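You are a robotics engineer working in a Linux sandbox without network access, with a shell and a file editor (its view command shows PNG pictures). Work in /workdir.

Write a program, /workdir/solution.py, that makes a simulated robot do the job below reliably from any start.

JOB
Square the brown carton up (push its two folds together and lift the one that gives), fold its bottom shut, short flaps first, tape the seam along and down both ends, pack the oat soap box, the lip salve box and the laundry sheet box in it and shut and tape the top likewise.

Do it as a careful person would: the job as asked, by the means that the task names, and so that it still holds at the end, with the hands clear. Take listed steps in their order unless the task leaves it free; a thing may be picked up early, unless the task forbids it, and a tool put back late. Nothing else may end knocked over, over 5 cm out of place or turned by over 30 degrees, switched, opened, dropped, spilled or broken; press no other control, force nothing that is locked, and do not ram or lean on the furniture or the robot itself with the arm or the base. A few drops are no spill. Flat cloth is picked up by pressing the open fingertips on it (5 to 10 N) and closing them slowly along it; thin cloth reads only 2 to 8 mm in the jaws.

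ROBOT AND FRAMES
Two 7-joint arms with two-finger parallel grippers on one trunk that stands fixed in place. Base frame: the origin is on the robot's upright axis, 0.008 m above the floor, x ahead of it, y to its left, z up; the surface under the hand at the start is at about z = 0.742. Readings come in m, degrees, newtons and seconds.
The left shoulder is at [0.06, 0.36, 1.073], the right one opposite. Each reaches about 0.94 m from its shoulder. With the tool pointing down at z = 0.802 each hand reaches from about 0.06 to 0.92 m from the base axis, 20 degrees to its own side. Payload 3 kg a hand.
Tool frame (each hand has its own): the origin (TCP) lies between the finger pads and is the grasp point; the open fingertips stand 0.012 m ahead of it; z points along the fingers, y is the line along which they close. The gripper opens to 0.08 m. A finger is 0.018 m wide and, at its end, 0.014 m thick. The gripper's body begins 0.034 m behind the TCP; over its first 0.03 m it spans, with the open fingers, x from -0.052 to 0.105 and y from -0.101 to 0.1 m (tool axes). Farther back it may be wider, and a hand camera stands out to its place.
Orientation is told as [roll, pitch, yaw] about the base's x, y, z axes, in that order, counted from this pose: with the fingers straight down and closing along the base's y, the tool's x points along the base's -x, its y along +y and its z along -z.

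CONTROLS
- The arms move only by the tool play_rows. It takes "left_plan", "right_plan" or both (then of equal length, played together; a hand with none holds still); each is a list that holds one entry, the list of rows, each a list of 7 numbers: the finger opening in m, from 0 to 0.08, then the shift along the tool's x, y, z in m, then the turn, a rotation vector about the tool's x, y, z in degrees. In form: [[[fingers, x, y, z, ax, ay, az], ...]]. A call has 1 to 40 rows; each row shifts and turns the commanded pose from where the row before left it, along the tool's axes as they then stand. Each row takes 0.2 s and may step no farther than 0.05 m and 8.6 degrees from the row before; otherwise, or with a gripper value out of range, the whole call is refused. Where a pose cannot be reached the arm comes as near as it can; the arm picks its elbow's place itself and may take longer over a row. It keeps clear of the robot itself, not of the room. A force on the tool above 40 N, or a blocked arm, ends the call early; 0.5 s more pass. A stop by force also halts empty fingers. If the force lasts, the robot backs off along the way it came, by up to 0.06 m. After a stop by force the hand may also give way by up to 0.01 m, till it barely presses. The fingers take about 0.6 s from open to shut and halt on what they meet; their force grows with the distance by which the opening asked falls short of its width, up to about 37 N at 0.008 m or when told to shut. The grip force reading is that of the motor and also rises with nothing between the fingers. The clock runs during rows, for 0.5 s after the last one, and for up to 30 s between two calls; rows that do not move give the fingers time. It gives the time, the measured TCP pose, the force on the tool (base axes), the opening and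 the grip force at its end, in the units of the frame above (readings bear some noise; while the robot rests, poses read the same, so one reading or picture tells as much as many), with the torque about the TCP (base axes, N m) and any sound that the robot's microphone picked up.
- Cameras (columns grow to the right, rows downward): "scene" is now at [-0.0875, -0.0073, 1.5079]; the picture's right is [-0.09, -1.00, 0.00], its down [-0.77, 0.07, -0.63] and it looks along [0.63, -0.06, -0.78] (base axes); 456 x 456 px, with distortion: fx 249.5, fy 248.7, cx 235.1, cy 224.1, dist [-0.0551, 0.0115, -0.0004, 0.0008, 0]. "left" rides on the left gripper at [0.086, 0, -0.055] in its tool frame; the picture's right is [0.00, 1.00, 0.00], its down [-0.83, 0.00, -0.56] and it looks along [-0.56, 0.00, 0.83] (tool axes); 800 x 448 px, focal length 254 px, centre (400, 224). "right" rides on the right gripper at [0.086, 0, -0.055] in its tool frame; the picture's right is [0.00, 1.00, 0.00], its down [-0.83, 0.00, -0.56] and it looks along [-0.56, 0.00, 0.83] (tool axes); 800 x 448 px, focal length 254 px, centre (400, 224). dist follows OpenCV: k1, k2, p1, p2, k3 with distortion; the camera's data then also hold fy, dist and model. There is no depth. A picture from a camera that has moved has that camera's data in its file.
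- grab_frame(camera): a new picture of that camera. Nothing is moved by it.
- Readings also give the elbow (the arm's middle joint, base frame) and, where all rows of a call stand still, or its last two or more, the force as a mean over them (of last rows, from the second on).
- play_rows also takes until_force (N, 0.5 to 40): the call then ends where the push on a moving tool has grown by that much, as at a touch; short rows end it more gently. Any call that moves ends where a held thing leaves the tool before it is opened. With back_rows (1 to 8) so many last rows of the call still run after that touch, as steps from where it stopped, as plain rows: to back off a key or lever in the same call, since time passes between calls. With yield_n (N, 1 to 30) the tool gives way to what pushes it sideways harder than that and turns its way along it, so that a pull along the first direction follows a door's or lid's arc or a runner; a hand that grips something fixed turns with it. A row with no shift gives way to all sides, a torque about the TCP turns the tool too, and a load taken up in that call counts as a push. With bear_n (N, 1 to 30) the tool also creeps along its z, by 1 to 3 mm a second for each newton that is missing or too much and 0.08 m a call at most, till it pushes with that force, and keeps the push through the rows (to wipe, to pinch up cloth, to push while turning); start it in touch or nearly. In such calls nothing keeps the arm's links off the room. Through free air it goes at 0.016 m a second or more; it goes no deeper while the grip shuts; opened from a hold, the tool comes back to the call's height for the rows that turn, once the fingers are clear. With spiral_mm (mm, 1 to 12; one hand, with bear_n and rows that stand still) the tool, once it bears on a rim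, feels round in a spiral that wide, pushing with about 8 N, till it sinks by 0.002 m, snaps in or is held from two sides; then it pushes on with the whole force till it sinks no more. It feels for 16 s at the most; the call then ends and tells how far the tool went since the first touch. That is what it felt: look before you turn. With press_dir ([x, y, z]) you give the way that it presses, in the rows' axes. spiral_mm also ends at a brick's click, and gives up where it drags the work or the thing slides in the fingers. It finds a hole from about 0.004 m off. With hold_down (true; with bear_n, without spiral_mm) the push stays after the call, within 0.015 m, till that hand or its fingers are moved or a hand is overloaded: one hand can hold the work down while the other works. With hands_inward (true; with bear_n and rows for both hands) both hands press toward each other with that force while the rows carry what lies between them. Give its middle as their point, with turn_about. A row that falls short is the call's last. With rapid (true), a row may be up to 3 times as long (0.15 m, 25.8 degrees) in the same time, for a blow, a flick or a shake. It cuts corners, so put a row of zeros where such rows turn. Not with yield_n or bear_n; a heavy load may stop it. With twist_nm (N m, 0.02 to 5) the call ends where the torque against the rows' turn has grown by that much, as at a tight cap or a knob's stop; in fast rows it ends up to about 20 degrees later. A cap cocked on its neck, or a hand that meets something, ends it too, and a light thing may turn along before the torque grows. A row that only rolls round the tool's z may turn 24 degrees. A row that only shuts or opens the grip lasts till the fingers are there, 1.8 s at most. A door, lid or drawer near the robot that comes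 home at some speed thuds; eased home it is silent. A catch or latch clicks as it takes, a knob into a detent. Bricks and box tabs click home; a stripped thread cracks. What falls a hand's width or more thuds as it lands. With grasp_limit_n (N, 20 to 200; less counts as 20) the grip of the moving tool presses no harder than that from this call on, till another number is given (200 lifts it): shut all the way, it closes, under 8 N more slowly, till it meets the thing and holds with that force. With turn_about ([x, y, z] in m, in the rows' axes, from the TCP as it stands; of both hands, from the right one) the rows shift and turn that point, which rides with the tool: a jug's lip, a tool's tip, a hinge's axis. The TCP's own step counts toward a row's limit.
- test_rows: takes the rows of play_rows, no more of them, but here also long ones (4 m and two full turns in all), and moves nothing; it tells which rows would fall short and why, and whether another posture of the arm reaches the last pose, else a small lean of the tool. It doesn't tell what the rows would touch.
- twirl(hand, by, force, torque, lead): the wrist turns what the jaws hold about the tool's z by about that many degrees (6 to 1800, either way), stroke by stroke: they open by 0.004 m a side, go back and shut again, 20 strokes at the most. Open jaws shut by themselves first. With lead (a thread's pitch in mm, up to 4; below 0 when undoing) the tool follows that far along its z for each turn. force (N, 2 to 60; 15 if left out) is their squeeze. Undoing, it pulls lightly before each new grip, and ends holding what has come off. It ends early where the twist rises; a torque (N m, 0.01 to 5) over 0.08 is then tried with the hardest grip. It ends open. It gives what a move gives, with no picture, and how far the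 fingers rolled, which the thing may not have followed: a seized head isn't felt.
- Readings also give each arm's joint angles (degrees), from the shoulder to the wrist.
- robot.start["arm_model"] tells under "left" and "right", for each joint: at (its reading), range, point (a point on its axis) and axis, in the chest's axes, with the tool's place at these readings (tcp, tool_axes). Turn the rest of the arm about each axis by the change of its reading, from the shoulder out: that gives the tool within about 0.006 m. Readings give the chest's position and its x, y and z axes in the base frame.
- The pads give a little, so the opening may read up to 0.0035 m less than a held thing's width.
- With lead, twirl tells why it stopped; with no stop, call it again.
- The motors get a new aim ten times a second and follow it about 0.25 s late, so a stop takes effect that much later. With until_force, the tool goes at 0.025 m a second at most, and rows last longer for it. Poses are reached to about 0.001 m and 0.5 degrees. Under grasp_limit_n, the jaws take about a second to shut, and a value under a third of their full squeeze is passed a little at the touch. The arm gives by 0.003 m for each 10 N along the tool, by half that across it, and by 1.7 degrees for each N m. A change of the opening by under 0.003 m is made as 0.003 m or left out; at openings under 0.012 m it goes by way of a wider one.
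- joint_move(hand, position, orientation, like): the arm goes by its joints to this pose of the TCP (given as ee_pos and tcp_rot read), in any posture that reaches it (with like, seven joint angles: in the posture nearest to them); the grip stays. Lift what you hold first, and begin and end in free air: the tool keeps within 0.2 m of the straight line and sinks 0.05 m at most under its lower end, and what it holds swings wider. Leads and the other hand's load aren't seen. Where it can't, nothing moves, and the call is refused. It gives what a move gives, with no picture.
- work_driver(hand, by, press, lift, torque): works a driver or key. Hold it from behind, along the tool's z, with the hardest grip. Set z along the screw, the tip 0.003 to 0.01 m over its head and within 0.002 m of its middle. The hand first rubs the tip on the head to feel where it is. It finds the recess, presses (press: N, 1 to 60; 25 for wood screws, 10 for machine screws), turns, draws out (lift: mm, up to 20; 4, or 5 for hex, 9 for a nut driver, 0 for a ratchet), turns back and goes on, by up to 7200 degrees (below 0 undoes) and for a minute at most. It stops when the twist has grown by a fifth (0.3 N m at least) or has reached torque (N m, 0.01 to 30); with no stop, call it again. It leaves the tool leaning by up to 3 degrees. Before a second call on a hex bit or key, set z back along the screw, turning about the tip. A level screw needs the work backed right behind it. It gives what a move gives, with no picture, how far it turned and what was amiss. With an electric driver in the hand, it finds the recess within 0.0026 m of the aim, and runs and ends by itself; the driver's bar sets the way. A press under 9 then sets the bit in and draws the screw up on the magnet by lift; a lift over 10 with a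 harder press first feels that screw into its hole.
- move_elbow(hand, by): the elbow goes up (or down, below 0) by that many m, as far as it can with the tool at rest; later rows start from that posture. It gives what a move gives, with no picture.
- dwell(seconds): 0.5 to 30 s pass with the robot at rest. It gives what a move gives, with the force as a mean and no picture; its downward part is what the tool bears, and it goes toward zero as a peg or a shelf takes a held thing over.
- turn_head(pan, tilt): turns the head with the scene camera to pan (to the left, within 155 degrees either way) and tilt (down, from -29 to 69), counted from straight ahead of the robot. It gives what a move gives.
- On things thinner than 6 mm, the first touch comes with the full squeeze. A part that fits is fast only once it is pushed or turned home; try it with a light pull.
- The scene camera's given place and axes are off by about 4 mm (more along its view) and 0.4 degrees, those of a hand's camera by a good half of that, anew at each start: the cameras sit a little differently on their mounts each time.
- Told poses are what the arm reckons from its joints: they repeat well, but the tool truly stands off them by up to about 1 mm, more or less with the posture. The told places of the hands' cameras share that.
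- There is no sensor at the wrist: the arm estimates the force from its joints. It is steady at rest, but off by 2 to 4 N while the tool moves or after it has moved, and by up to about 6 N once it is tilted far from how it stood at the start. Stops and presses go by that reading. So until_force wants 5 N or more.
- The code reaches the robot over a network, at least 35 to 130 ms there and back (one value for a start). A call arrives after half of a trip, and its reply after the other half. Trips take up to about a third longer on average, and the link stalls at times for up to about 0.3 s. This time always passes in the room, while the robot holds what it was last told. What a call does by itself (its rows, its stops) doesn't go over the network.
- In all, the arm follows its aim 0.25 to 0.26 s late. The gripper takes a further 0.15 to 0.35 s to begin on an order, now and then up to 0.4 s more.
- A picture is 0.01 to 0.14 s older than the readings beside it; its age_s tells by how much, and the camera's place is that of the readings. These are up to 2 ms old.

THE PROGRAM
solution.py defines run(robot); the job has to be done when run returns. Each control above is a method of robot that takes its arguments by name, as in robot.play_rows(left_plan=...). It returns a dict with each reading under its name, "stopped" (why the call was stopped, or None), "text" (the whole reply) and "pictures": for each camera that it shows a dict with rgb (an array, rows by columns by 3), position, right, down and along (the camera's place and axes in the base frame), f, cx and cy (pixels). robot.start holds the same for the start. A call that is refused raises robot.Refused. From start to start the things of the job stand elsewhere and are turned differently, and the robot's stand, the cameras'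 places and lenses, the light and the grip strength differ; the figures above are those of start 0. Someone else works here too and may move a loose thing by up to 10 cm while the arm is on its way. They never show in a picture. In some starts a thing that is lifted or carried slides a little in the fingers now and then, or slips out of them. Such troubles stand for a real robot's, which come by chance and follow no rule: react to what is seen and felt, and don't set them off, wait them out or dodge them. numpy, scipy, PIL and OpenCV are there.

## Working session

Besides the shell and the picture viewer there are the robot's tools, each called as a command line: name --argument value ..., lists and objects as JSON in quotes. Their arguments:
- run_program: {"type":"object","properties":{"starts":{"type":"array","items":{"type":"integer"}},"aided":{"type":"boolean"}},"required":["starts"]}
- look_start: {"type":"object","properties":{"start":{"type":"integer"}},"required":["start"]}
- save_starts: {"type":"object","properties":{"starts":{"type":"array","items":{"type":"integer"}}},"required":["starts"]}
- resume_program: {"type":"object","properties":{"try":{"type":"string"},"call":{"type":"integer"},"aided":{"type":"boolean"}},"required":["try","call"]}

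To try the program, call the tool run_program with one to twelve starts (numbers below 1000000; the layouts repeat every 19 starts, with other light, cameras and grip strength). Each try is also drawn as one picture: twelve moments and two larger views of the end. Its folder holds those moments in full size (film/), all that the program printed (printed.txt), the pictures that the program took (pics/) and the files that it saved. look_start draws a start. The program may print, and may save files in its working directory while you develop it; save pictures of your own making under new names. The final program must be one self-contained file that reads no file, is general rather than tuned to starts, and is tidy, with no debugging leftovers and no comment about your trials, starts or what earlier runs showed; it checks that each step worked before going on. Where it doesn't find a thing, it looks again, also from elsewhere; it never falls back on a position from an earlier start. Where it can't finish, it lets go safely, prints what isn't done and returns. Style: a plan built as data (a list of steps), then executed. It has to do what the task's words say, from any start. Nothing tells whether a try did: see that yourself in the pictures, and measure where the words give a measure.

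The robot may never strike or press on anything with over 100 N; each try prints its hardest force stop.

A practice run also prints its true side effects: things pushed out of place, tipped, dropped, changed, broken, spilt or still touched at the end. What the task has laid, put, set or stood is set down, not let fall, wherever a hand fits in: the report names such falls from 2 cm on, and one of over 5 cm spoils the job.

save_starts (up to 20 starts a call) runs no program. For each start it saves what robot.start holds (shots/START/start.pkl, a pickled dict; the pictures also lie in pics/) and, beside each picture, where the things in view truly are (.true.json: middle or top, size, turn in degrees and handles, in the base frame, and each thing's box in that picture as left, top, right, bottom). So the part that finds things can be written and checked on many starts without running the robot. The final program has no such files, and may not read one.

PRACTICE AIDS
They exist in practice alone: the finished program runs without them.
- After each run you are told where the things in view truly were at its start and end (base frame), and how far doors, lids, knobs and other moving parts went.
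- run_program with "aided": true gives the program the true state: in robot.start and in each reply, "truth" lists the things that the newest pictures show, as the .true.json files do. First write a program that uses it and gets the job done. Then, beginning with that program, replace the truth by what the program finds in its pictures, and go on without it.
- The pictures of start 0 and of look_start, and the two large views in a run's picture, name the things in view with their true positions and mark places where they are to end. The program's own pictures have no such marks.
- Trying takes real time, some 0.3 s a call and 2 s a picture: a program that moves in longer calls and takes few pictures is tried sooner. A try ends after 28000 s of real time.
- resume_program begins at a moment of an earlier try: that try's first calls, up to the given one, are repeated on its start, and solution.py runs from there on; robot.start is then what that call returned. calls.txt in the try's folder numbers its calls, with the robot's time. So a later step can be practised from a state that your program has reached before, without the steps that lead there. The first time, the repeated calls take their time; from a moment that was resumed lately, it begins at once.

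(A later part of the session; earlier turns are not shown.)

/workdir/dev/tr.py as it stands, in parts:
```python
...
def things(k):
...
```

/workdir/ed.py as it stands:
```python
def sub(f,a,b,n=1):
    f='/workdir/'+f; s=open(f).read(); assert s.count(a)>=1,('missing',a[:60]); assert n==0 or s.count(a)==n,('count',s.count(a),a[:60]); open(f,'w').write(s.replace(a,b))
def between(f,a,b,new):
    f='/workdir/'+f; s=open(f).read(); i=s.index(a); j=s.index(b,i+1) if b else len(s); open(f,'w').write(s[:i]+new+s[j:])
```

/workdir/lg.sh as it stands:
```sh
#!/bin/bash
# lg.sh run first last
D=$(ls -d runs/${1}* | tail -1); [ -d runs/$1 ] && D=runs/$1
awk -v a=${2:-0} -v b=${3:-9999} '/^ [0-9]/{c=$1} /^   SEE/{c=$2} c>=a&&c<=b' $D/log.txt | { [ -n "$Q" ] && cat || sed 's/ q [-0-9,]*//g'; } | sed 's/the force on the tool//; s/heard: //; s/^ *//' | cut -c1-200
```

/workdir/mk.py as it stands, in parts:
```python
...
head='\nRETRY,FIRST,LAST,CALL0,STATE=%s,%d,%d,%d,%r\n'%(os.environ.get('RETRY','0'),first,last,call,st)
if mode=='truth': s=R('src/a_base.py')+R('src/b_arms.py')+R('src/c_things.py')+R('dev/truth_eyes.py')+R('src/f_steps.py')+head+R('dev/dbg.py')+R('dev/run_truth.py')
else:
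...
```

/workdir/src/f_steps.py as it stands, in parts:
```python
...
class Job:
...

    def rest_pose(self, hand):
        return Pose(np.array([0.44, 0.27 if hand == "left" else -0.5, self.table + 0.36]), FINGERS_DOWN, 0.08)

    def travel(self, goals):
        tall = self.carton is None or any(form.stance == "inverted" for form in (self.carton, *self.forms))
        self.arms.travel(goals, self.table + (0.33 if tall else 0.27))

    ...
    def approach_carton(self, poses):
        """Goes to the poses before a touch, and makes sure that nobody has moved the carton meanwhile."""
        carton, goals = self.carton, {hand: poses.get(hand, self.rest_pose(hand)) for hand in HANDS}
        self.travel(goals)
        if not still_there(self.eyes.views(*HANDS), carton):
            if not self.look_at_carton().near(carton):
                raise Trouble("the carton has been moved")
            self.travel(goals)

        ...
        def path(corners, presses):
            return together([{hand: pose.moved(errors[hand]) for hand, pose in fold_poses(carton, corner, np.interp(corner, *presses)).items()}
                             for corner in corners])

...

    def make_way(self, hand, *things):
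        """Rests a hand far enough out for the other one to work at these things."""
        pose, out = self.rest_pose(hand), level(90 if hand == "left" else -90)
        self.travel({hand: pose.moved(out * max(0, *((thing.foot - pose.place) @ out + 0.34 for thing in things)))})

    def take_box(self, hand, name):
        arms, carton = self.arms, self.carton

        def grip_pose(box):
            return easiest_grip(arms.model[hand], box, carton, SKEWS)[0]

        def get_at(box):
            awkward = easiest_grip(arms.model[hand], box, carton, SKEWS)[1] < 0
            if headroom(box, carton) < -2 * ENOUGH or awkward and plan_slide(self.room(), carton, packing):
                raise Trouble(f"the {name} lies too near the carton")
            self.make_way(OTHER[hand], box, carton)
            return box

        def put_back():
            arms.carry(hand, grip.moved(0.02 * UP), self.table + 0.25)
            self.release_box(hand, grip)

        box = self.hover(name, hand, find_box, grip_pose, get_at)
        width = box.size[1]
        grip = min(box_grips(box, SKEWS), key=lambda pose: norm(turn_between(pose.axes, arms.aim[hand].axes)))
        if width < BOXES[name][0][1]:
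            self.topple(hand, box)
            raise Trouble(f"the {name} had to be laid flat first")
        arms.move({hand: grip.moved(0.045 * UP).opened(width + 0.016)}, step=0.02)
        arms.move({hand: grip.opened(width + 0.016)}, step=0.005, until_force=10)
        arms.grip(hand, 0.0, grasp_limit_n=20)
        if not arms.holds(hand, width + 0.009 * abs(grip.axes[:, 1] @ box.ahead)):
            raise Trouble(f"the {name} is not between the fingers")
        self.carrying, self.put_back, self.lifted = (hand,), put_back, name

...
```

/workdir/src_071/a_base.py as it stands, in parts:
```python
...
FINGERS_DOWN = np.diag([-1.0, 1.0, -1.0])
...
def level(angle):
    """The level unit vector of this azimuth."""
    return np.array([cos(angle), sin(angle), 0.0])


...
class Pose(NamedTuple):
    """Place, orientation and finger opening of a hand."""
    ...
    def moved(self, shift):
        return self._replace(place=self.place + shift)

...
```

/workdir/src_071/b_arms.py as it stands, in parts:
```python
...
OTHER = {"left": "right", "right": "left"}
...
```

run_program --starts '[108,111,106,127,130,129,120,132]' --aided true

```text
start 108: the program ran to its end; ended at 1123 s after 555 calls; force stops 0; side effects: none; picture: runs/076_start108/film.png
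truly, at the start (base frame, m): brown carton middle [0.707, -0.277, 0.753], turned -109.0 degrees; oat soap box middle [0.794, -0.029, 0.771], turned 61.0 degrees; brown carton inside top [0.665, -0.262, 0.83], turned -109.0 degrees; lip salve box middle [0.723, 0.016, 0.766], turned 52.0 degrees; laundry sheet box middle [0.656, 0.059, 0.77], turned 59.0 degrees; brown carton back bottom flap middle [0.575, -0.39, 0.762], turned to 0.0 degrees (shut 90.0, open 0.0); brown carton back wall middle [0.659, -0.419, 0.762], turned to 178.0 degrees (shut 90.0, open 0.0); brown carton front bottom flap middle [0.623, -0.248, 0.753], turned to 0.0 degrees (shut 90.0, open 0.0); brown carton left bottom flap middle [0.638, -0.216, 0.759], turned to 0.0 degrees (shut 90.0, open 0.0); brown carton back top flap middle [0.744, -0.447, 0.762], turned to 0.0 degrees (shut 90.0, open 0.0); brown carton left wall middle [0.719, -0.243, 0.759], turned to 2.0 degrees (shut 90.0, open 0.0); brown carton front top flap middle [0.791, -0.305, 0.753], turned to 0.0 degrees (shut 90.0, open 0.0); brown carton left top flap middle [0.799, -0.27, 0.759], turned to 0.0 degrees (shut 90.0, open 0.0); toiletries tray middle [0.727, 0.014, 0.756], turned 57.0 degrees; red tape gun middle [0.639, -0.671, 0.78], turned -14.0 degrees
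truly, at the end (base frame, m): brown carton middle [0.638, -0.303, 0.804], turned -170.0 degrees; brown carton right top flap middle [0.549, -0.24, 0.85], turned to 90.0 degrees (shut 90.0, open 0.0); brown carton front top flap middle [0.631, -0.266, 0.854], turned to 90.3 degrees (shut 90.0, open 0.0); brown carton right wall middle [0.512, -0.248, 0.804], turned to 88.2 degrees (shut 90.0, open 0.0); red tape gun middle [0.64, -0.67, 0.78], turned -13.0 degrees; brown carton back top flap middle [0.613, -0.191, 0.854], turned to 90.3 degrees (shut 90.0, open 0.0)
truly, parts that move: brown carton back bottom flap turns from 90 (shut) to 0 (open) degrees: 0 at the start, -1.5 to 90.3 on the way, 90 at the end; brown carton back wall turns from 90 (shut) to 0 (open) degrees: 178 at the start, 46.7 to 178 on the way, 91.8 at the end; brown carton front bottom flap turns from 90 (shut) to 0 (open) degrees: 0 at the start, -1.4 to 90.3 on the way, 90 at the end; brown carton left bottom flap turns from 90 (shut) to 0 (open) degrees: 0 at the start, 0 to 143.7 on the way, 89.7 at the end; brown carton back top flap turns from 90 (shut) to 0 (open) degrees: 0 at the start, -102.9 to 90.3 on the way, 90.3 at the end; brown carton left wall turns from 90 (shut) to 0 (open) degrees: 2 at the start, 2 to 133.3 on the way, 88.2 at the end; brown carton front top flap turns from 90 (shut) to 0 (open) degrees: 0 at the start, -102.4 to 90.3 on the way, 90.3 at the end; brown carton left top flap turns from 90 (shut) to 0 (open) degrees: 0 at the start, 0 to 142.2 on the way, 90 at the end

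start 111: the program ran to its end; ended at 547 s after 241 calls; force stops 0; side effects: none; picture: runs/076_start111/film.png
truly, at the start (base frame, m): brown carton middle [0.672, -0.286, 0.756], turned -100.0 degrees; oat soap box middle [0.649, -0.081, 0.774], turned 14.0 degrees; brown carton inside top [0.628, -0.278, 0.832], turned -100.0 degrees; lip salve box middle [0.634, 0.002, 0.769], turned 5.0 degrees; laundry sheet box middle [0.621, 0.08, 0.773], turned 12.0 degrees; brown carton back bottom flap middle [0.559, -0.418, 0.765], turned to 0.0 degrees (shut 90.0, open 0.0); brown carton right bottom flap middle [0.557, -0.454, 0.758], turned to -0.0 degrees (shut 90.0, open 0.0); brown carton back wall middle [0.647, -0.433, 0.765], turned to 178.0 degrees (shut 90.0, open 0.0); brown carton front bottom flap middle [0.585, -0.271, 0.756], turned to 0.0 degrees (shut 90.0, open 0.0); brown carton left bottom flap middle [0.594, -0.237, 0.762], turned to 0.0 degrees (shut 90.0, open 0.0); brown carton left wall middle [0.678, -0.251, 0.762], turned to 2.0 degrees (shut 90.0, open 0.0); brown carton back top flap middle [0.734, -0.448, 0.765], turned to 0.0 degrees (shut 90.0, open 0.0); toiletries tray middle [0.635, -0.002, 0.759], turned 10.0 degrees; brown carton front top flap middle [0.76, -0.3, 0.756], turned to 0.0 degrees (shut 90.0, open 0.0); brown carton left top flap middle [0.762, -0.265, 0.762], turned to 0.0 degrees (shut 90.0, open 0.0)
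truly, at the end (base frame, m): brown carton middle [0.58, -0.36, 0.88], turned 10.0 degrees; oat soap box middle [0.649, -0.081, 0.774], turned 14.0 degrees; brown carton inside top [0.567, -0.284, 0.925], turned 10.0 degrees; lip salve box middle [0.634, 0.002, 0.769], turned 5.0 degrees; laundry sheet box middle [0.621, 0.08, 0.773], turned 12.0 degrees; brown carton front bottom flap middle [0.575, -0.33, 0.955], turned to 51.6 degrees (shut 90.0, open 0.0); brown carton left bottom flap middle [0.497, -0.298, 0.928], turned to 88.7 degrees (shut 90.0, open 0.0); brown carton left wall middle [0.459, -0.303, 0.88], turned to 87.7 degrees (shut 90.0, open 0.0); brown carton back bottom flap middle [0.564, -0.237, 0.955], turned to 51.4 degrees (shut 90.0, open 0.0); brown carton right bottom flap middle [0.642, -0.269, 0.928], turned to 88.7 degrees (shut 90.0, open 0.0); brown carton left top flap middle [0.459, -0.303, 0.796], turned to 0.1 degrees (shut 90.0, open 0.0); brown carton front top flap middle [0.58, -0.359, 0.792], turned to 0.5 degrees (shut 90.0, open 0.0); brown carton back wall middle [0.559, -0.207, 0.88], turned to 92.3 degrees (shut 90.0, open 0.0); brown carton back top flap middle [0.559, -0.208, 0.792], turned to 0.5 degrees (shut 90.0, open 0.0)
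truly, parts that move: brown carton back bottom flap turns from 90 (shut) to 0 (open) degrees: 0 at the start, -1.4 to 90 on the way, 51.4 at the end; brown carton right bottom flap turns from 90 (shut) to 0 (open) degrees: -0 at the start, -0 to 143.9 on the way, 88.7 at the end; brown carton back wall turns from 90 (shut) to 0 (open) degrees: 178 at the start, 46.1 to 178 on the way, 92.3 at the end; brown carton front bottom flap turns from 90 (shut) to 0 (open) degrees: 0 at the start, -1.5 to 90 on the way, 51.6 at the end; brown carton left bottom flap turns from 90 (shut) to 0 (open) degrees: 0 at the start, 0 to 145.1 on the way, 88.7 at the end; brown carton left wall turns from 90 (shut) to 0 (open) degrees: 2 at the start, 2 to 133.9 on the way, 87.7 at the end; brown carton back top flap turns from 90 (shut) to 0 (open) degrees: 0 at the start, 0 to 0.5 on the way, 0.5 at the end; brown carton front top flap turns from 90 (shut) to 0 (open) degrees: 0 at the start, 0 to 0.8 on the way, 0.5 at the end

start 106: the program ran to its end; ended at 1050 s after 504 calls; force stops 0; side effects: none; picture: runs/076_start106/film.png
truly, at the start (base frame, m): brown carton middle [0.704, -0.12, 0.758], turned -83.0 degrees; oat soap box middle [0.656, 0.107, 0.776], turned -55.0 degrees; brown carton inside top [0.66, -0.125, 0.834], turned -83.0 degrees; lip salve box middle [0.729, 0.15, 0.771], turned -64.0 degrees; laundry sheet box middle [0.798, 0.191, 0.775], turned -57.0 degrees; brown carton front bottom flap middle [0.616, -0.131, 0.758], turned to 0.0 degrees (shut 90.0, open 0.0); brown carton left bottom flap middle [0.616, -0.095, 0.764], turned to 0.0 degrees (shut 90.0, open 0.0); brown carton back bottom flap middle [0.635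, -0.28, 0.767], turned to 0.0 degrees (shut 90.0, open 0.0); brown carton left wall middle [0.7, -0.085, 0.764], turned to 2.0 degrees (shut 90.0, open 0.0); brown carton back wall middle [0.723, -0.269, 0.767], turned to 178.0 degrees (shut 90.0, open 0.0); toiletries tray middle [0.725, 0.148, 0.761], turned -59.0 degrees; brown carton left top flap middle [0.784, -0.075, 0.764], turned to 0.0 degrees (shut 90.0, open 0.0); brown carton front top flap middle [0.793, -0.109, 0.758], turned to 0.0 degrees (shut 90.0, open 0.0); brown carton back top flap middle [0.811, -0.258, 0.767], turned to 0.0 degrees (shut 90.0, open 0.0)
truly, at the end (base frame, m): brown carton middle [0.669, -0.302, 0.808], turned -180.0 degrees; brown carton right top flap middle [0.593, -0.224, 0.855], turned to 90.0 degrees (shut 90.0, open 0.0); brown carton front top flap middle [0.669, -0.263, 0.859], turned to 90.3 degrees (shut 90.0, open 0.0); brown carton right wall middle [0.555, -0.225, 0.808], turned to 88.7 degrees (shut 90.0, open 0.0)
truly, parts that move: brown carton front bottom flap turns from 90 (shut) to 0 (open) degrees: 0 at the start, -1.5 to 90.3 on the way, 90 at the end; brown carton left bottom flap turns from 90 (shut) to 0 (open) degrees: 0 at the start, 0 to 147.8 on the way, 89.7 at the end; brown carton back bottom flap turns from 90 (shut) to 0 (open) degrees: 0 at the start, -1.4 to 90.3 on the way, 90 at the end; brown carton left wall turns from 90 (shut) to 0 (open) degrees: 2 at the start, 2 to 133.9 on the way, 88.7 at the end; brown carton back wall turns from 90 (shut) to 0 (open) degrees: 178 at the start, 46.1 to 178 on the way, 91.3 at the end; brown carton left top flap turns from 90 (shut) to 0 (open) degrees: 0 at the start, 0 to 151.1 on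 the way, 91.2 at the end; brown carton front top flap turns from 90 (shut) to 0 (open) degrees: 0 at the start, -102.6 to 90.4 on the way, 90.3 at the end; brown carton back top flap turns from 90 (shut) to 0 (open) degrees: 0 at the start, -103.3 to 90.3 on the way, 90.3 at the end

start 127: the program ran to its end; ended at 1246 s after 642 calls; force stops 0; side effects: none; picture: runs/076_start127/film.png
truly, at the start (base frame, m): brown carton middle [0.707, -0.277, 0.753], turned -109.0 degrees; oat soap box middle [0.794, -0.029, 0.771], turned 61.0 degrees; brown carton inside top [0.665, -0.262, 0.83], turned -109.0 degrees; lip salve box middle [0.723, 0.016, 0.766], turned 52.0 degrees; laundry sheet box middle [0.656, 0.059, 0.77], turned 59.0 degrees; brown carton back bottom flap middle [0.575, -0.39, 0.762], turned to 0.0 degrees (shut 90.0, open 0.0); brown carton back wall middle [0.659, -0.419, 0.762], turned to 178.0 degrees (shut 90.0, open 0.0); brown carton front bottom flap middle [0.623, -0.248, 0.753], turned to 0.0 degrees (shut 90.0, open 0.0); toiletries tray middle [0.727, 0.014, 0.756], turned 57.0 degrees; brown carton left bottom flap middle [0.638, -0.216, 0.759], turned to 0.0 degrees (shut 90.0, open 0.0); brown carton back top flap middle [0.744, -0.447, 0.762], turned to 0.0 degrees (shut 90.0, open 0.0); brown carton left wall middle [0.719, -0.243, 0.759], turned to 2.0 degrees (shut 90.0, open 0.0); brown carton front top flap middle [0.791, -0.305, 0.753], turned to 0.0 degrees (shut 90.0, open 0.0); brown carton left top flap middle [0.799, -0.27, 0.759], turned to 0.0 degrees (shut 90.0, open 0.0); red tape gun middle [0.639, -0.671, 0.78], turned -14.0 degrees
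truly, at the end (base frame, m): brown carton middle [0.641, -0.321, 0.804], turned -170.0 degrees; brown carton right top flap middle [0.551, -0.257, 0.85], turned to 90.0 degrees (shut 90.0, open 0.0); brown carton front top flap middle [0.634, -0.283, 0.854], turned to 90.3 degrees (shut 90.0, open 0.0); brown carton right wall middle [0.514, -0.265, 0.804], turned to 87.4 degrees (shut 90.0, open 0.0); brown carton back top flap middle [0.614, -0.208, 0.854], turned to 90.3 degrees (shut 90.0, open 0.0); red tape gun middle [0.64, -0.67, 0.78], turned -12.0 degrees
truly, parts that move: brown carton back bottom flap turns from 90 (shut) to 0 (open) degrees: 0 at the start, -1.5 to 90.3 on the way, 90 at the end; brown carton back wall turns from 90 (shut) to 0 (open) degrees: 178 at the start, 46.5 to 178 on the way, 92.6 at the end; brown carton front bottom flap turns from 90 (shut) to 0 (open) degrees: 0 at the start, -1 to 90.3 on the way, 90 at the end; brown carton left bottom flap turns from 90 (shut) to 0 (open) degrees: 0 at the start, 0 to 144.3 on the way, 89.7 at the end; brown carton back top flap turns from 90 (shut) to 0 (open) degrees: 0 at the start, -101.7 to 90.3 on the way, 90.3 at the end; brown carton left wall turns from 90 (shut) to 0 (open) degrees: 2 at the start, 2 to 133.5 on the way, 87.4 at the end; brown carton front top flap turns from 90 (shut) to 0 (open) degrees: 0 at the start, -101.3 to 90.3 on the way, 90.3 at the end; brown carton left top flap turns from 90 (shut) to 0 (open) degrees: 0 at the start, 0 to 143 on the way, 90 at the end

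start 130: the program ran to its end; ended at 543 s after 239 calls; force stops 0; side effects: none; picture: runs/076_start130/film.png
truly, at the start (base frame, m): brown carton middle [0.672, -0.286, 0.756], turned -100.0 degrees; oat soap box middle [0.649, -0.081, 0.774], turned 14.0 degrees; brown carton inside top [0.628, -0.278, 0.832], turned -100.0 degrees; lip salve box middle [0.634, 0.002, 0.769], turned 5.0 degrees; laundry sheet box middle [0.621, 0.08, 0.773], turned 12.0 degrees; brown carton back bottom flap middle [0.559, -0.418, 0.765], turned to 0.0 degrees (shut 90.0, open 0.0); brown carton right bottom flap middle [0.557, -0.454, 0.758], turned to -0.0 degrees (shut 90.0, open 0.0); brown carton back wall middle [0.647, -0.433, 0.765], turned to 178.0 degrees (shut 90.0, open 0.0); brown carton front bottom flap middle [0.585, -0.271, 0.756], turned to 0.0 degrees (shut 90.0, open 0.0); brown carton left bottom flap middle [0.594, -0.237, 0.762], turned to 0.0 degrees (shut 90.0, open 0.0); toiletries tray middle [0.635, -0.002, 0.759], turned 10.0 degrees; brown carton left wall middle [0.678, -0.251, 0.762], turned to 2.0 degrees (shut 90.0, open 0.0); brown carton back top flap middle [0.734, -0.448, 0.765], turned to 0.0 degrees (shut 90.0, open 0.0); brown carton front top flap middle [0.76, -0.3, 0.756], turned to 0.0 degrees (shut 90.0, open 0.0)
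truly, at the end (base frame, m): brown carton middle [0.576, -0.36, 0.88], turned 10.0 degrees; oat soap box middle [0.649, -0.081, 0.774], turned 14.0 degrees; brown carton inside top [0.563, -0.285, 0.925], turned 10.0 degrees; lip salve box middle [0.634, 0.002, 0.769], turned 5.0 degrees; laundry sheet box middle [0.621, 0.08, 0.773], turned 12.0 degrees; brown carton front bottom flap middle [0.571, -0.331, 0.955], turned to 51.9 degrees (shut 90.0, open 0.0); brown carton left bottom flap middle [0.493, -0.299, 0.928], turned to 88.8 degrees (shut 90.0, open 0.0); brown carton left wall middle [0.456, -0.304, 0.88], turned to 87.4 degrees (shut 90.0, open 0.0); brown carton back bottom flap middle [0.561, -0.237, 0.955], turned to 51.3 degrees (shut 90.0, open 0.0); brown carton right bottom flap middle [0.638, -0.27, 0.928], turned to 88.7 degrees (shut 90.0, open 0.0); brown carton left top flap middle [0.456, -0.304, 0.796], turned to 0.1 degrees (shut 90.0, open 0.0); brown carton front top flap middle [0.576, -0.36, 0.792], turned to 0.6 degrees (shut 90.0, open 0.0); brown carton back wall middle [0.556, -0.208, 0.88], turned to 92.6 degrees (shut 90.0, open 0.0); brown carton right wall middle [0.676, -0.265, 0.88], turned to 87.4 degrees (shut 90.0, open 0.0)
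truly, parts that move: brown carton back bottom flap turns from 90 (shut) to 0 (open) degrees: 0 at the start, -1.4 to 89.6 on the way, 51.3 at the end; brown carton right bottom flap turns from 90 (shut) to 0 (open) degrees: -0 at the start, -0 to 145.9 on the way, 88.7 at the end; brown carton back wall turns from 90 (shut) to 0 (open) degrees: 178 at the start, 46.1 to 178 on the way, 92.6 at the end; brown carton front bottom flap turns from 90 (shut) to 0 (open) degrees: 0 at the start, -1.5 to 90.3 on the way, 51.9 at the end; brown carton left bottom flap turns from 90 (shut) to 0 (open) degrees: 0 at the start, 0 to 144 on the way, 88.8 at the end; brown carton left wall turns from 90 (shut) to 0 (open) degrees: 2 at the start, 2 to 133.9 on the way, 87.4 at the end; brown carton back top flap turns from 90 (shut) to 0 (open) degrees: 0 at the start, 0 to 0.5 on the way, 0.3 at the end; brown carton front top flap turns from 90 (shut) to 0 (open) degrees: 0 at the start, 0 to 0.6 on the way, 0.6 at the end

start 129: the program ran to its end; ended at 948 s after 465 calls; force stops 0; side effects: none; picture: runs/076_start129/film.png
truly, at the start (base frame, m): brown carton middle [0.691, -0.191, 0.76], turned -99.0 degrees; oat soap box middle [0.608, 0.09, 0.778], turned -75.0 degrees; brown carton inside top [0.647, -0.184, 0.836], turned -99.0 degrees; lip salve box middle [0.69, 0.106, 0.773], turned -84.0 degrees; laundry sheet box middle [0.769, 0.12, 0.777], turned -77.0 degrees; brown carton back bottom flap middle [0.581, -0.325, 0.769], turned to 0.0 degrees (shut 90.0, open 0.0); brown carton back wall middle [0.669, -0.339, 0.769], turned to 178.0 degrees (shut 90.0, open 0.0); brown carton front bottom flap middle [0.604, -0.177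, 0.76], turned to 0.0 degrees (shut 90.0, open 0.0); brown carton left bottom flap middle [0.613, -0.143, 0.766], turned to 0.0 degrees (shut 90.0, open 0.0); brown carton back top flap middle [0.756, -0.352, 0.769], turned to 0.0 degrees (shut 90.0, open 0.0); toiletries tray middle [0.686, 0.105, 0.763], turned -79.0 degrees; brown carton left wall middle [0.697, -0.156, 0.766], turned to 2.0 degrees (shut 90.0, open 0.0); brown carton front top flap middle [0.779, -0.204, 0.76], turned to 0.0 degrees (shut 90.0, open 0.0); brown carton left top flap middle [0.781, -0.169, 0.766], turned to 0.0 degrees (shut 90.0, open 0.0)
truly, at the end (base frame, m): brown carton middle [0.67, -0.246, 0.81], turned -170.0 degrees; brown carton right top flap middle [0.582, -0.183, 0.857], turned to 90.0 degrees (shut 90.0, open 0.0); brown carton front top flap middle [0.663, -0.209, 0.861], turned to 90.3 degrees (shut 90.0, open 0.0); brown carton right wall middle [0.544, -0.19, 0.81], turned to 88.3 degrees (shut 90.0, open 0.0)
truly, parts that move: brown carton back bottom flap turns from 90 (shut) to 0 (open) degrees: 0 at the start, -1.5 to 90.3 on the way, 90 at the end; brown carton back wall turns from 90 (shut) to 0 (open) degrees: 178 at the start, 46.5 to 178 on the way, 91.7 at the end; brown carton front bottom flap turns from 90 (shut) to 0 (open) degrees: 0 at the start, -1.5 to 90.3 on the way, 90 at the end; brown carton left bottom flap turns from 90 (shut) to 0 (open) degrees: 0 at the start, 0 to 142.6 on the way, 89.7 at the end; brown carton back top flap turns from 90 (shut) to 0 (open) degrees: 0 at the start, -101.7 to 90.3 on the way, 90.3 at the end; brown carton left wall turns from 90 (shut) to 0 (open) degrees: 2 at the start, 2 to 133.5 on the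 way, 88.3 at the end; brown carton front top flap turns from 90 (shut) to 0 (open) degrees: 0 at the start, -102.7 to 90.3 on the way, 90.3 at the end; brown carton left top flap turns from 90 (shut) to 0 (open) degrees: 0 at the start, 0 to 143 on the way, 90 at the end

start 120: the program ran to its end; ended at 984 s after 493 calls; force stops 0; side effects: none; picture: runs/076_start120/film.png
truly, at the start (base frame, m): brown carton middle [0.554, -0.192, 0.747], turned -59.0 degrees; oat soap box middle [0.485, 0.356, 0.765], turned -131.0 degrees; brown carton inside top [0.516, -0.215, 0.823], turned -59.0 degrees; lip salve box middle [0.544, 0.297, 0.76], turned -140.0 degrees; laundry sheet box middle [0.601, 0.241, 0.764], turned -133.0 degrees; brown carton front bottom flap middle [0.478, -0.238, 0.747], turned to 0.0 degrees (shut 90.0, open 0.0); brown carton left bottom flap middle [0.463, -0.206, 0.753], turned to 0.0 degrees (shut 90.0, open 0.0); brown carton back bottom flap middle [0.555, -0.366, 0.756], turned to 0.0 degrees (shut 90.0, open 0.0); brown carton left wall middle [0.536, -0.162, 0.753], turned to 2.0 degrees (shut 90.0, open 0.0); toiletries tray middle [0.542, 0.3, 0.75], turned -135.0 degrees; brown carton back wall middle [0.631, -0.321, 0.756], turned to 178.0 degrees (shut 90.0, open 0.0); brown carton left top flap middle [0.609, -0.118, 0.753], turned to 0.0 degrees (shut 90.0, open 0.0); brown carton front top flap middle [0.63, -0.146, 0.747], turned to 0.0 degrees (shut 90.0, open 0.0); brown carton back top flap middle [0.708, -0.275, 0.756], turned to 0.0 degrees (shut 90.0, open 0.0); red tape gun middle [0.738, -0.507, 0.774], turned 35.0 degrees
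truly, at the end (base frame, m): brown carton middle [0.637, -0.129, 0.797], turned -160.0 degrees; toiletries tray middle [0.542, 0.3, 0.75], turned -135.0 degrees; brown carton back top flap middle [0.594, -0.021, 0.848], turned to 90.3 degrees (shut 90.0, open 0.0); brown carton back wall middle [0.581, 0.015, 0.797], turned to 91.4 degrees (shut 90.0, open 0.0); brown carton right top flap middle [0.539, -0.082, 0.844], turned to 90.0 degrees (shut 90.0, open 0.0)
truly, parts that move: brown carton front bottom flap turns from 90 (shut) to 0 (open) degrees: 0 at the start, 0 to 90.3 on the way, 90 at the end; brown carton left bottom flap turns from 90 (shut) to 0 (open) degrees: 0 at the start, 0 to 142.9 on the way, 89.7 at the end; brown carton back bottom flap turns from 90 (shut) to 0 (open) degrees: 0 at the start, -0.1 to 90.3 on the way, 90 at the end; brown carton left wall turns from 90 (shut) to 0 (open) degrees: 2 at the start, 2 to 134 on the way, 88.6 at the end; brown carton back wall turns from 90 (shut) to 0 (open) degrees: 178 at the start, 46 to 178 on the way, 91.4 at the end; brown carton left top flap turns from 90 (shut) to 0 (open) degrees: 0 at the start, 0 to 146.8 on the way, 90 at the end; brown carton front top flap turns from 90 (shut) to 0 (open) degrees: 0 at the start, -101.6 to 90.3 on the way, 90.2 at the end; brown carton back top flap turns from 90 (shut) to 0 (open) degrees: 0 at the start, -102.4 to 90.3 on the way, 90.3 at the end

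start 132: the program ran to its end; ended at 890 s after 446 calls; force stops 0; side effects: none; picture: runs/076_start132/film.png
truly, at the start (base frame, m): brown carton middle [0.559, -0.207, 0.746], turned -59.0 degrees; oat soap box middle [0.503, 0.209, 0.764], turned -131.0 degrees; brown carton inside top [0.521, -0.23, 0.823], turned -59.0 degrees; lip salve box middle [0.562, 0.149, 0.759], turned -140.0 degrees; laundry sheet box middle [0.619, 0.093, 0.763], turned -133.0 degrees; brown carton back bottom flap middle [0.56, -0.382, 0.755], turned to 0.0 degrees (shut 90.0, open 0.0); brown carton back wall middle [0.636, -0.336, 0.755], turned to 178.0 degrees (shut 90.0, open 0.0); toiletries tray middle [0.559, 0.152, 0.749], turned -135.0 degrees; brown carton front bottom flap middle [0.483, -0.253, 0.746], turned to 0.0 degrees (shut 90.0, open 0.0); brown carton back top flap middle [0.712, -0.29, 0.755], turned to 0.0 degrees (shut 90.0, open 0.0); brown carton left bottom flap middle [0.468, -0.221, 0.753], turned to 0.0 degrees (shut 90.0, open 0.0); brown carton left wall middle [0.541, -0.177, 0.753], turned to 2.0 degrees (shut 90.0, open 0.0); red tape gun middle [0.679, -0.523, 0.773], turned -3.0 degrees; brown carton front top flap middle [0.635, -0.161, 0.746], turned to 0.0 degrees (shut 90.0, open 0.0); brown carton left top flap middle [0.613, -0.133, 0.753], turned to 0.0 degrees (shut 90.0, open 0.0); orange t-shirt middle [0.877, 0.28, 0.78], its own corners (two of the hem, then the upper outer ends) [[0.887, 0.201, 0.75], [0.874, 0.273, 0.75], [0.972, 0.335, 0.75], [0.804, 0.22, 0.75]], the middle of its top edge [0.894, 0.365, 0.754], 21% lying open
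truly, at the end (base frame, m): brown carton middle [0.619, -0.237, 0.797], turned -160.0 degrees; toiletries tray middle [0.56, 0.152, 0.749], turned -135.0 degrees; brown carton right top flap middle [0.522, -0.19, 0.844], turned to 90.0 degrees (shut 90.0, open 0.0); red tape gun middle [0.681, -0.523, 0.773], turned -3.0 degrees; brown carton front top flap middle [0.607, -0.201, 0.847], turned to 90.3 degrees (shut 90.0, open 0.0); brown carton right wall middle [0.486, -0.204, 0.797], turned to 88.3 degrees (shut 90.0, open 0.0)
truly, parts that move: brown carton back bottom flap turns from 90 (shut) to 0 (open) degrees: 0 at the start, 0 to 90.3 on the way, 90 at the end; brown carton back wall turns from 90 (shut) to 0 (open) degrees: 178 at the start, 45.9 to 178 on the way, 91.7 at the end; brown carton front bottom flap turns from 90 (shut) to 0 (open) degrees: 0 at the start, 0 to 90.3 on the way, 90 at the end; brown carton back top flap turns from 90 (shut) to 0 (open) degrees: 0 at the start, -102.1 to 90.3 on the way, 90.3 at the end; brown carton left bottom flap turns from 90 (shut) to 0 (open) degrees: 0 at the start, 0 to 144.6 on the way, 89.7 at the end; brown carton left wall turns from 90 (shut) to 0 (open) degrees: 2 at the start, 2 to 134.1 on the way, 88.3 at the end; brown carton front top flap turns from 90 (shut) to 0 (open) degrees: 0 at the start, -102.8 to 90.3 on the way, 90.3 at the end; brown carton left top flap turns from 90 (shut) to 0 (open) degrees: 0 at the start, 0 to 143.8 on the way, 90 at the end
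```

```bash
cd /workdir; python3 sm.py 076 | sed 's/s[0-9]* chose m1[0-9]#[0-9]* [0-9]*s | //g; s/NOTE taped 0.0. | //'
```

```text
== 076_start106 s7 chose m9#8 30s | s8 chose m7#7 5s | TROUBLE 12 #344 pack take_box the laundry sheet box is not between the fingers | END t1050
== 076_start108 s8 chose m9#9 4s | s8#134 F8 heard: thud stopped in row 5 (right hand): the held thing left the tool; th | TROUBLE 8 #134 tape lay_tape carry stopped in row 5 (right hand): the held thing left the tool; the commanded pose is now the meas | s10 chose m5#12 2s | END t1123
== 076_start111 s3 chose m2#6 7s | s8 chose m8#8 7s | NOTE refused 118 joint_move left it found no way there; nothing moved | s8#120 F2 left short: row 1 (row 1: the arm would meet the other arm; short by 0.028  | TROUBLE 8 #120 tape hold_flaps approach_carton travel travel the left hand could not reach its pose | s8#125 F3 left short: row 1 (row 1: the arm would meet the other arm; short by 0.006  | NOTE refused 125 joint_move right it found no way there; nothing moved | s8 chose m8#6 11s | NOTE refused 133 joint_move left it found no way there; nothing moved | s8#134 F3 left short: row 25 (row 25: the arm would meet the other arm; short by 0.00 | TROUBLE 8 #134 tape hold_flaps approach_carton travel travel swing carry the left hand could not reach its pose | s8#139 F2 left short: row 2 (row 2: the arm would meet the other arm; short by 0.005  | NOTE refused 139 joint_move right it found no way there; nothing moved | s8 chose m8#6 11s | END t547
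== 076_start120 s15#416 carton -1,1,0/2.0 c-0 f0,0,-0,-0 | END t984
== 076_start127 s1#10 carton0 NONE | s3#30 carton0 NONE | s8 chose m9#9 12s | s8#156 F10 heard: thud stopped in row 5 (right hand): the held thing left the tool; th | TROUBLE 8 #156 tape lay_tape carry stopped in row 5 (right hand): the held thing left the tool; the commanded pose is now the meas | s10 chose m8#2 3s | s15#464 F8 stopped in row 8 (right hand): the held thing left the tool; the commanded  | TROUBLE 15 #464 tape lay_tape carry stopped in row 8 (right hand): the held thing left the tool; the commanded pose is now the mea | s15#482 gun NONE | s15#485 gun 1,-7,1/1.0 | s15#494 gun 1,-5,1/1.7 | s15#526 gun NONE | s15#532 gun NONE | END t1246
== 076_start129 s9#209 carton0 NONE | END t948
== 076_start130 s3 chose m2#6 7s | s3 chose m2#2 3s | s8 chose m8#8 16s | NOTE refused 118 joint_move left it found no way there; nothing moved | s8#119 F1 left short: row 19 (row 19: the arm would meet the other arm; short by 0.00 | TROUBLE 8 #119 tape hold_flaps approach_carton travel travel swing carry the left hand could not reach its pose | s8#124 F1 left short: row 1 (row 1: the arm would meet the other arm; short by 0.006  | NOTE refused 124 joint_move right it found no way there; nothing moved | s8 chose m8#3 11s | NOTE refused 132 joint_move left it found no way there; nothing moved | s8#133 F2 left short: row 25 (row 25: the arm would meet the other arm; short by 0.00 | TROUBLE 8 #133 tape hold_flaps approach_carton travel travel swing carry the left hand could not reach its pose | s8#138 F2 left short: row 1 (row 1: the arm would meet the other arm; short by 0.005  | NOTE refused 138 joint_move right it found no way there; nothing moved | END t543
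== 076_start132 END t890
```

```bash
cd /workdir && Q=1 ./lg.sh 076_start111 114 126 | cut -c1-210; ./lg.sh 076_start106 341 344 | cut -c1-120; ./lg.sh 076_start106 360 372 | grep "w[0-6][0-9]\.\|SEE" | cut -c1-120
```

```text
114 t265 | r 594,-416,1199 F -0,-0,-3 w80.0 q -11,-2,0,102,12,85,-112
115 t268 | l 504,-168,1199 F -1,-0,0 w80.0 q 46,16,4,82,2,69,-11
SEE 117 carton r0.25 true (570,-284,754) 99.9 inv c87.7 f89,89,52,51 err -0,1,1/0.1 c0 f-1,-2,1,1 q0.76,0.95
118 t273 | r 440,-500,1114 F 2,0,-0 w80.0 q -28,-27,7,139,4,68,-23
NOTE refused 118 joint_move left it found no way there; nothing moved
119 t278 | l 486,-279,1086 F -2,3,0 w70.0 q 54,38,12,65,-33,72,-96
120 t279 | l 486,-279,1085 F -2,2,-0 w70.0 q 54,38,12,66,-33,72,-96 | r 440,-500,1114 F 1,-1,-1 w80.0 q -28,-27,7,139,4,68,-23 left hand out of reach, approached as far as the arm can: row 1 (row 1: t
TROUBLE 8 #120 tape hold_flaps approach_carton travel travel the left hand could not reach its pose
PRINT Could not tape the bottom's seam along and down both ends: the left hand could not reach its pose
124 t280 | l 486,-279,1085 F -2,2,-0 w80.0 q 54,38,12,66,-33,72,-96 | r 440,-500,1114 F 1,-1,-1 w80.0 q -28,-27,7,139,4,68,-23
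125 t281 | l 484,-280,1089 F -2,2,-1 w80.0 q 54,38,13,65,-33,73,-96 | r 440,-500,1125 F 2,0,-3 w80.0 q -28,-27,7,138,4,69,-23 left hand out of reach, approached as far as the arm can: row 1 (row 1: th
NOTE refused 125 joint_move right it found no way there; nothing moved
126 t283 | r 441,-500,1094 F 3,-0,1 w80.0 q -25,-26,4,142,2,64,-22
SEE 341 box r0.16 true (798,191,760) -57.0 err -0,2,1/-0.0 q0.74,0.99
342 t726 | l 799,189,834 F -1,2,2 w67.9
343 t728 | l 799,189,805 F -3,1,4 w67.9 stopped in row 9 (left hand):  changed by as much as was asked; the commanded po
344 t732 | l 799,189,804 F -1,1,2 w0.0
TROUBLE 12 #344 pack take_box the laundry sheet box is not between the fingers
PRINT Could not pack the laundry sheet box: the laundry sheet box is not between the fingers
SEE 362 box r0.16 true (758,158,760) -56.0 err 0,2,1/0.0 q0.59,1.00
SEE 366 box r0.16 true (758,158,760) -56.0 err 2,-0,1/-0.1 q0.74,1.00
367 t771 | l 759,162,834 F -1,0,0 w67.0
368 t773 | l 758,162,789 F 0,-1,0 w67.0
369 t775 | l 758,162,789 F -0,-1,3 w56.4
370 t782 | l 661,-132,984 F -2,1,-1 w56.1
SEE 372 carton r0 true (664,-129,756) 70.1 upr c92.1 f0,0,-60,-60 err -1,0,1/-0.0 c1 f0,-0,-0,-1 q0.63,0.72
```

```bash
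cd /workdir && export OMP_NUM_THREADS=1 && cat > /tmp/e.py <<'E'
import sys; sys.path.insert(0,'/workdir')
from ed import *
f='src/f_steps.py'
between(f,"    def rest_pose(","    def travel(",'''    def rest_pose(self, hand, *things):
        """Far enough out for the other hand to work at these things."""
        pose = Pose(np.array([0.44, 0.27 if hand == "left" else -0.5, self.table + 0.36]), FINGERS_DOWN, 0.08)
        out = level(90 if hand == "left" else -90)
        return pose.moved(out * max([0, *((thing.foot - pose.place) @ out + 0.34 for thing in things)]))

''')
between(f,"    def make_way(","    def take_box(","")
sub(f,"            self.make_way(OTHER[hand], box, carton)\n","            self.travel({OTHER[hand]: self.rest_pose(OTHER[hand], box, carton)})\n")
sub(f,"poses.get(hand, self.rest_pose(hand))","poses.get(hand, self.rest_pose(hand, self.carton))")
E
python3 /tmp/e.py; grep -n make_way src/*.py dev/x*.py dev/dbg.py dev/run_dev.py | cut -c1-100; RETRY=1 python3 mk.py dev; python3 dev/mock.py 16 2>&1 | tail -8 | cut -c1-200
```

```text
16 t923 END t923 
```

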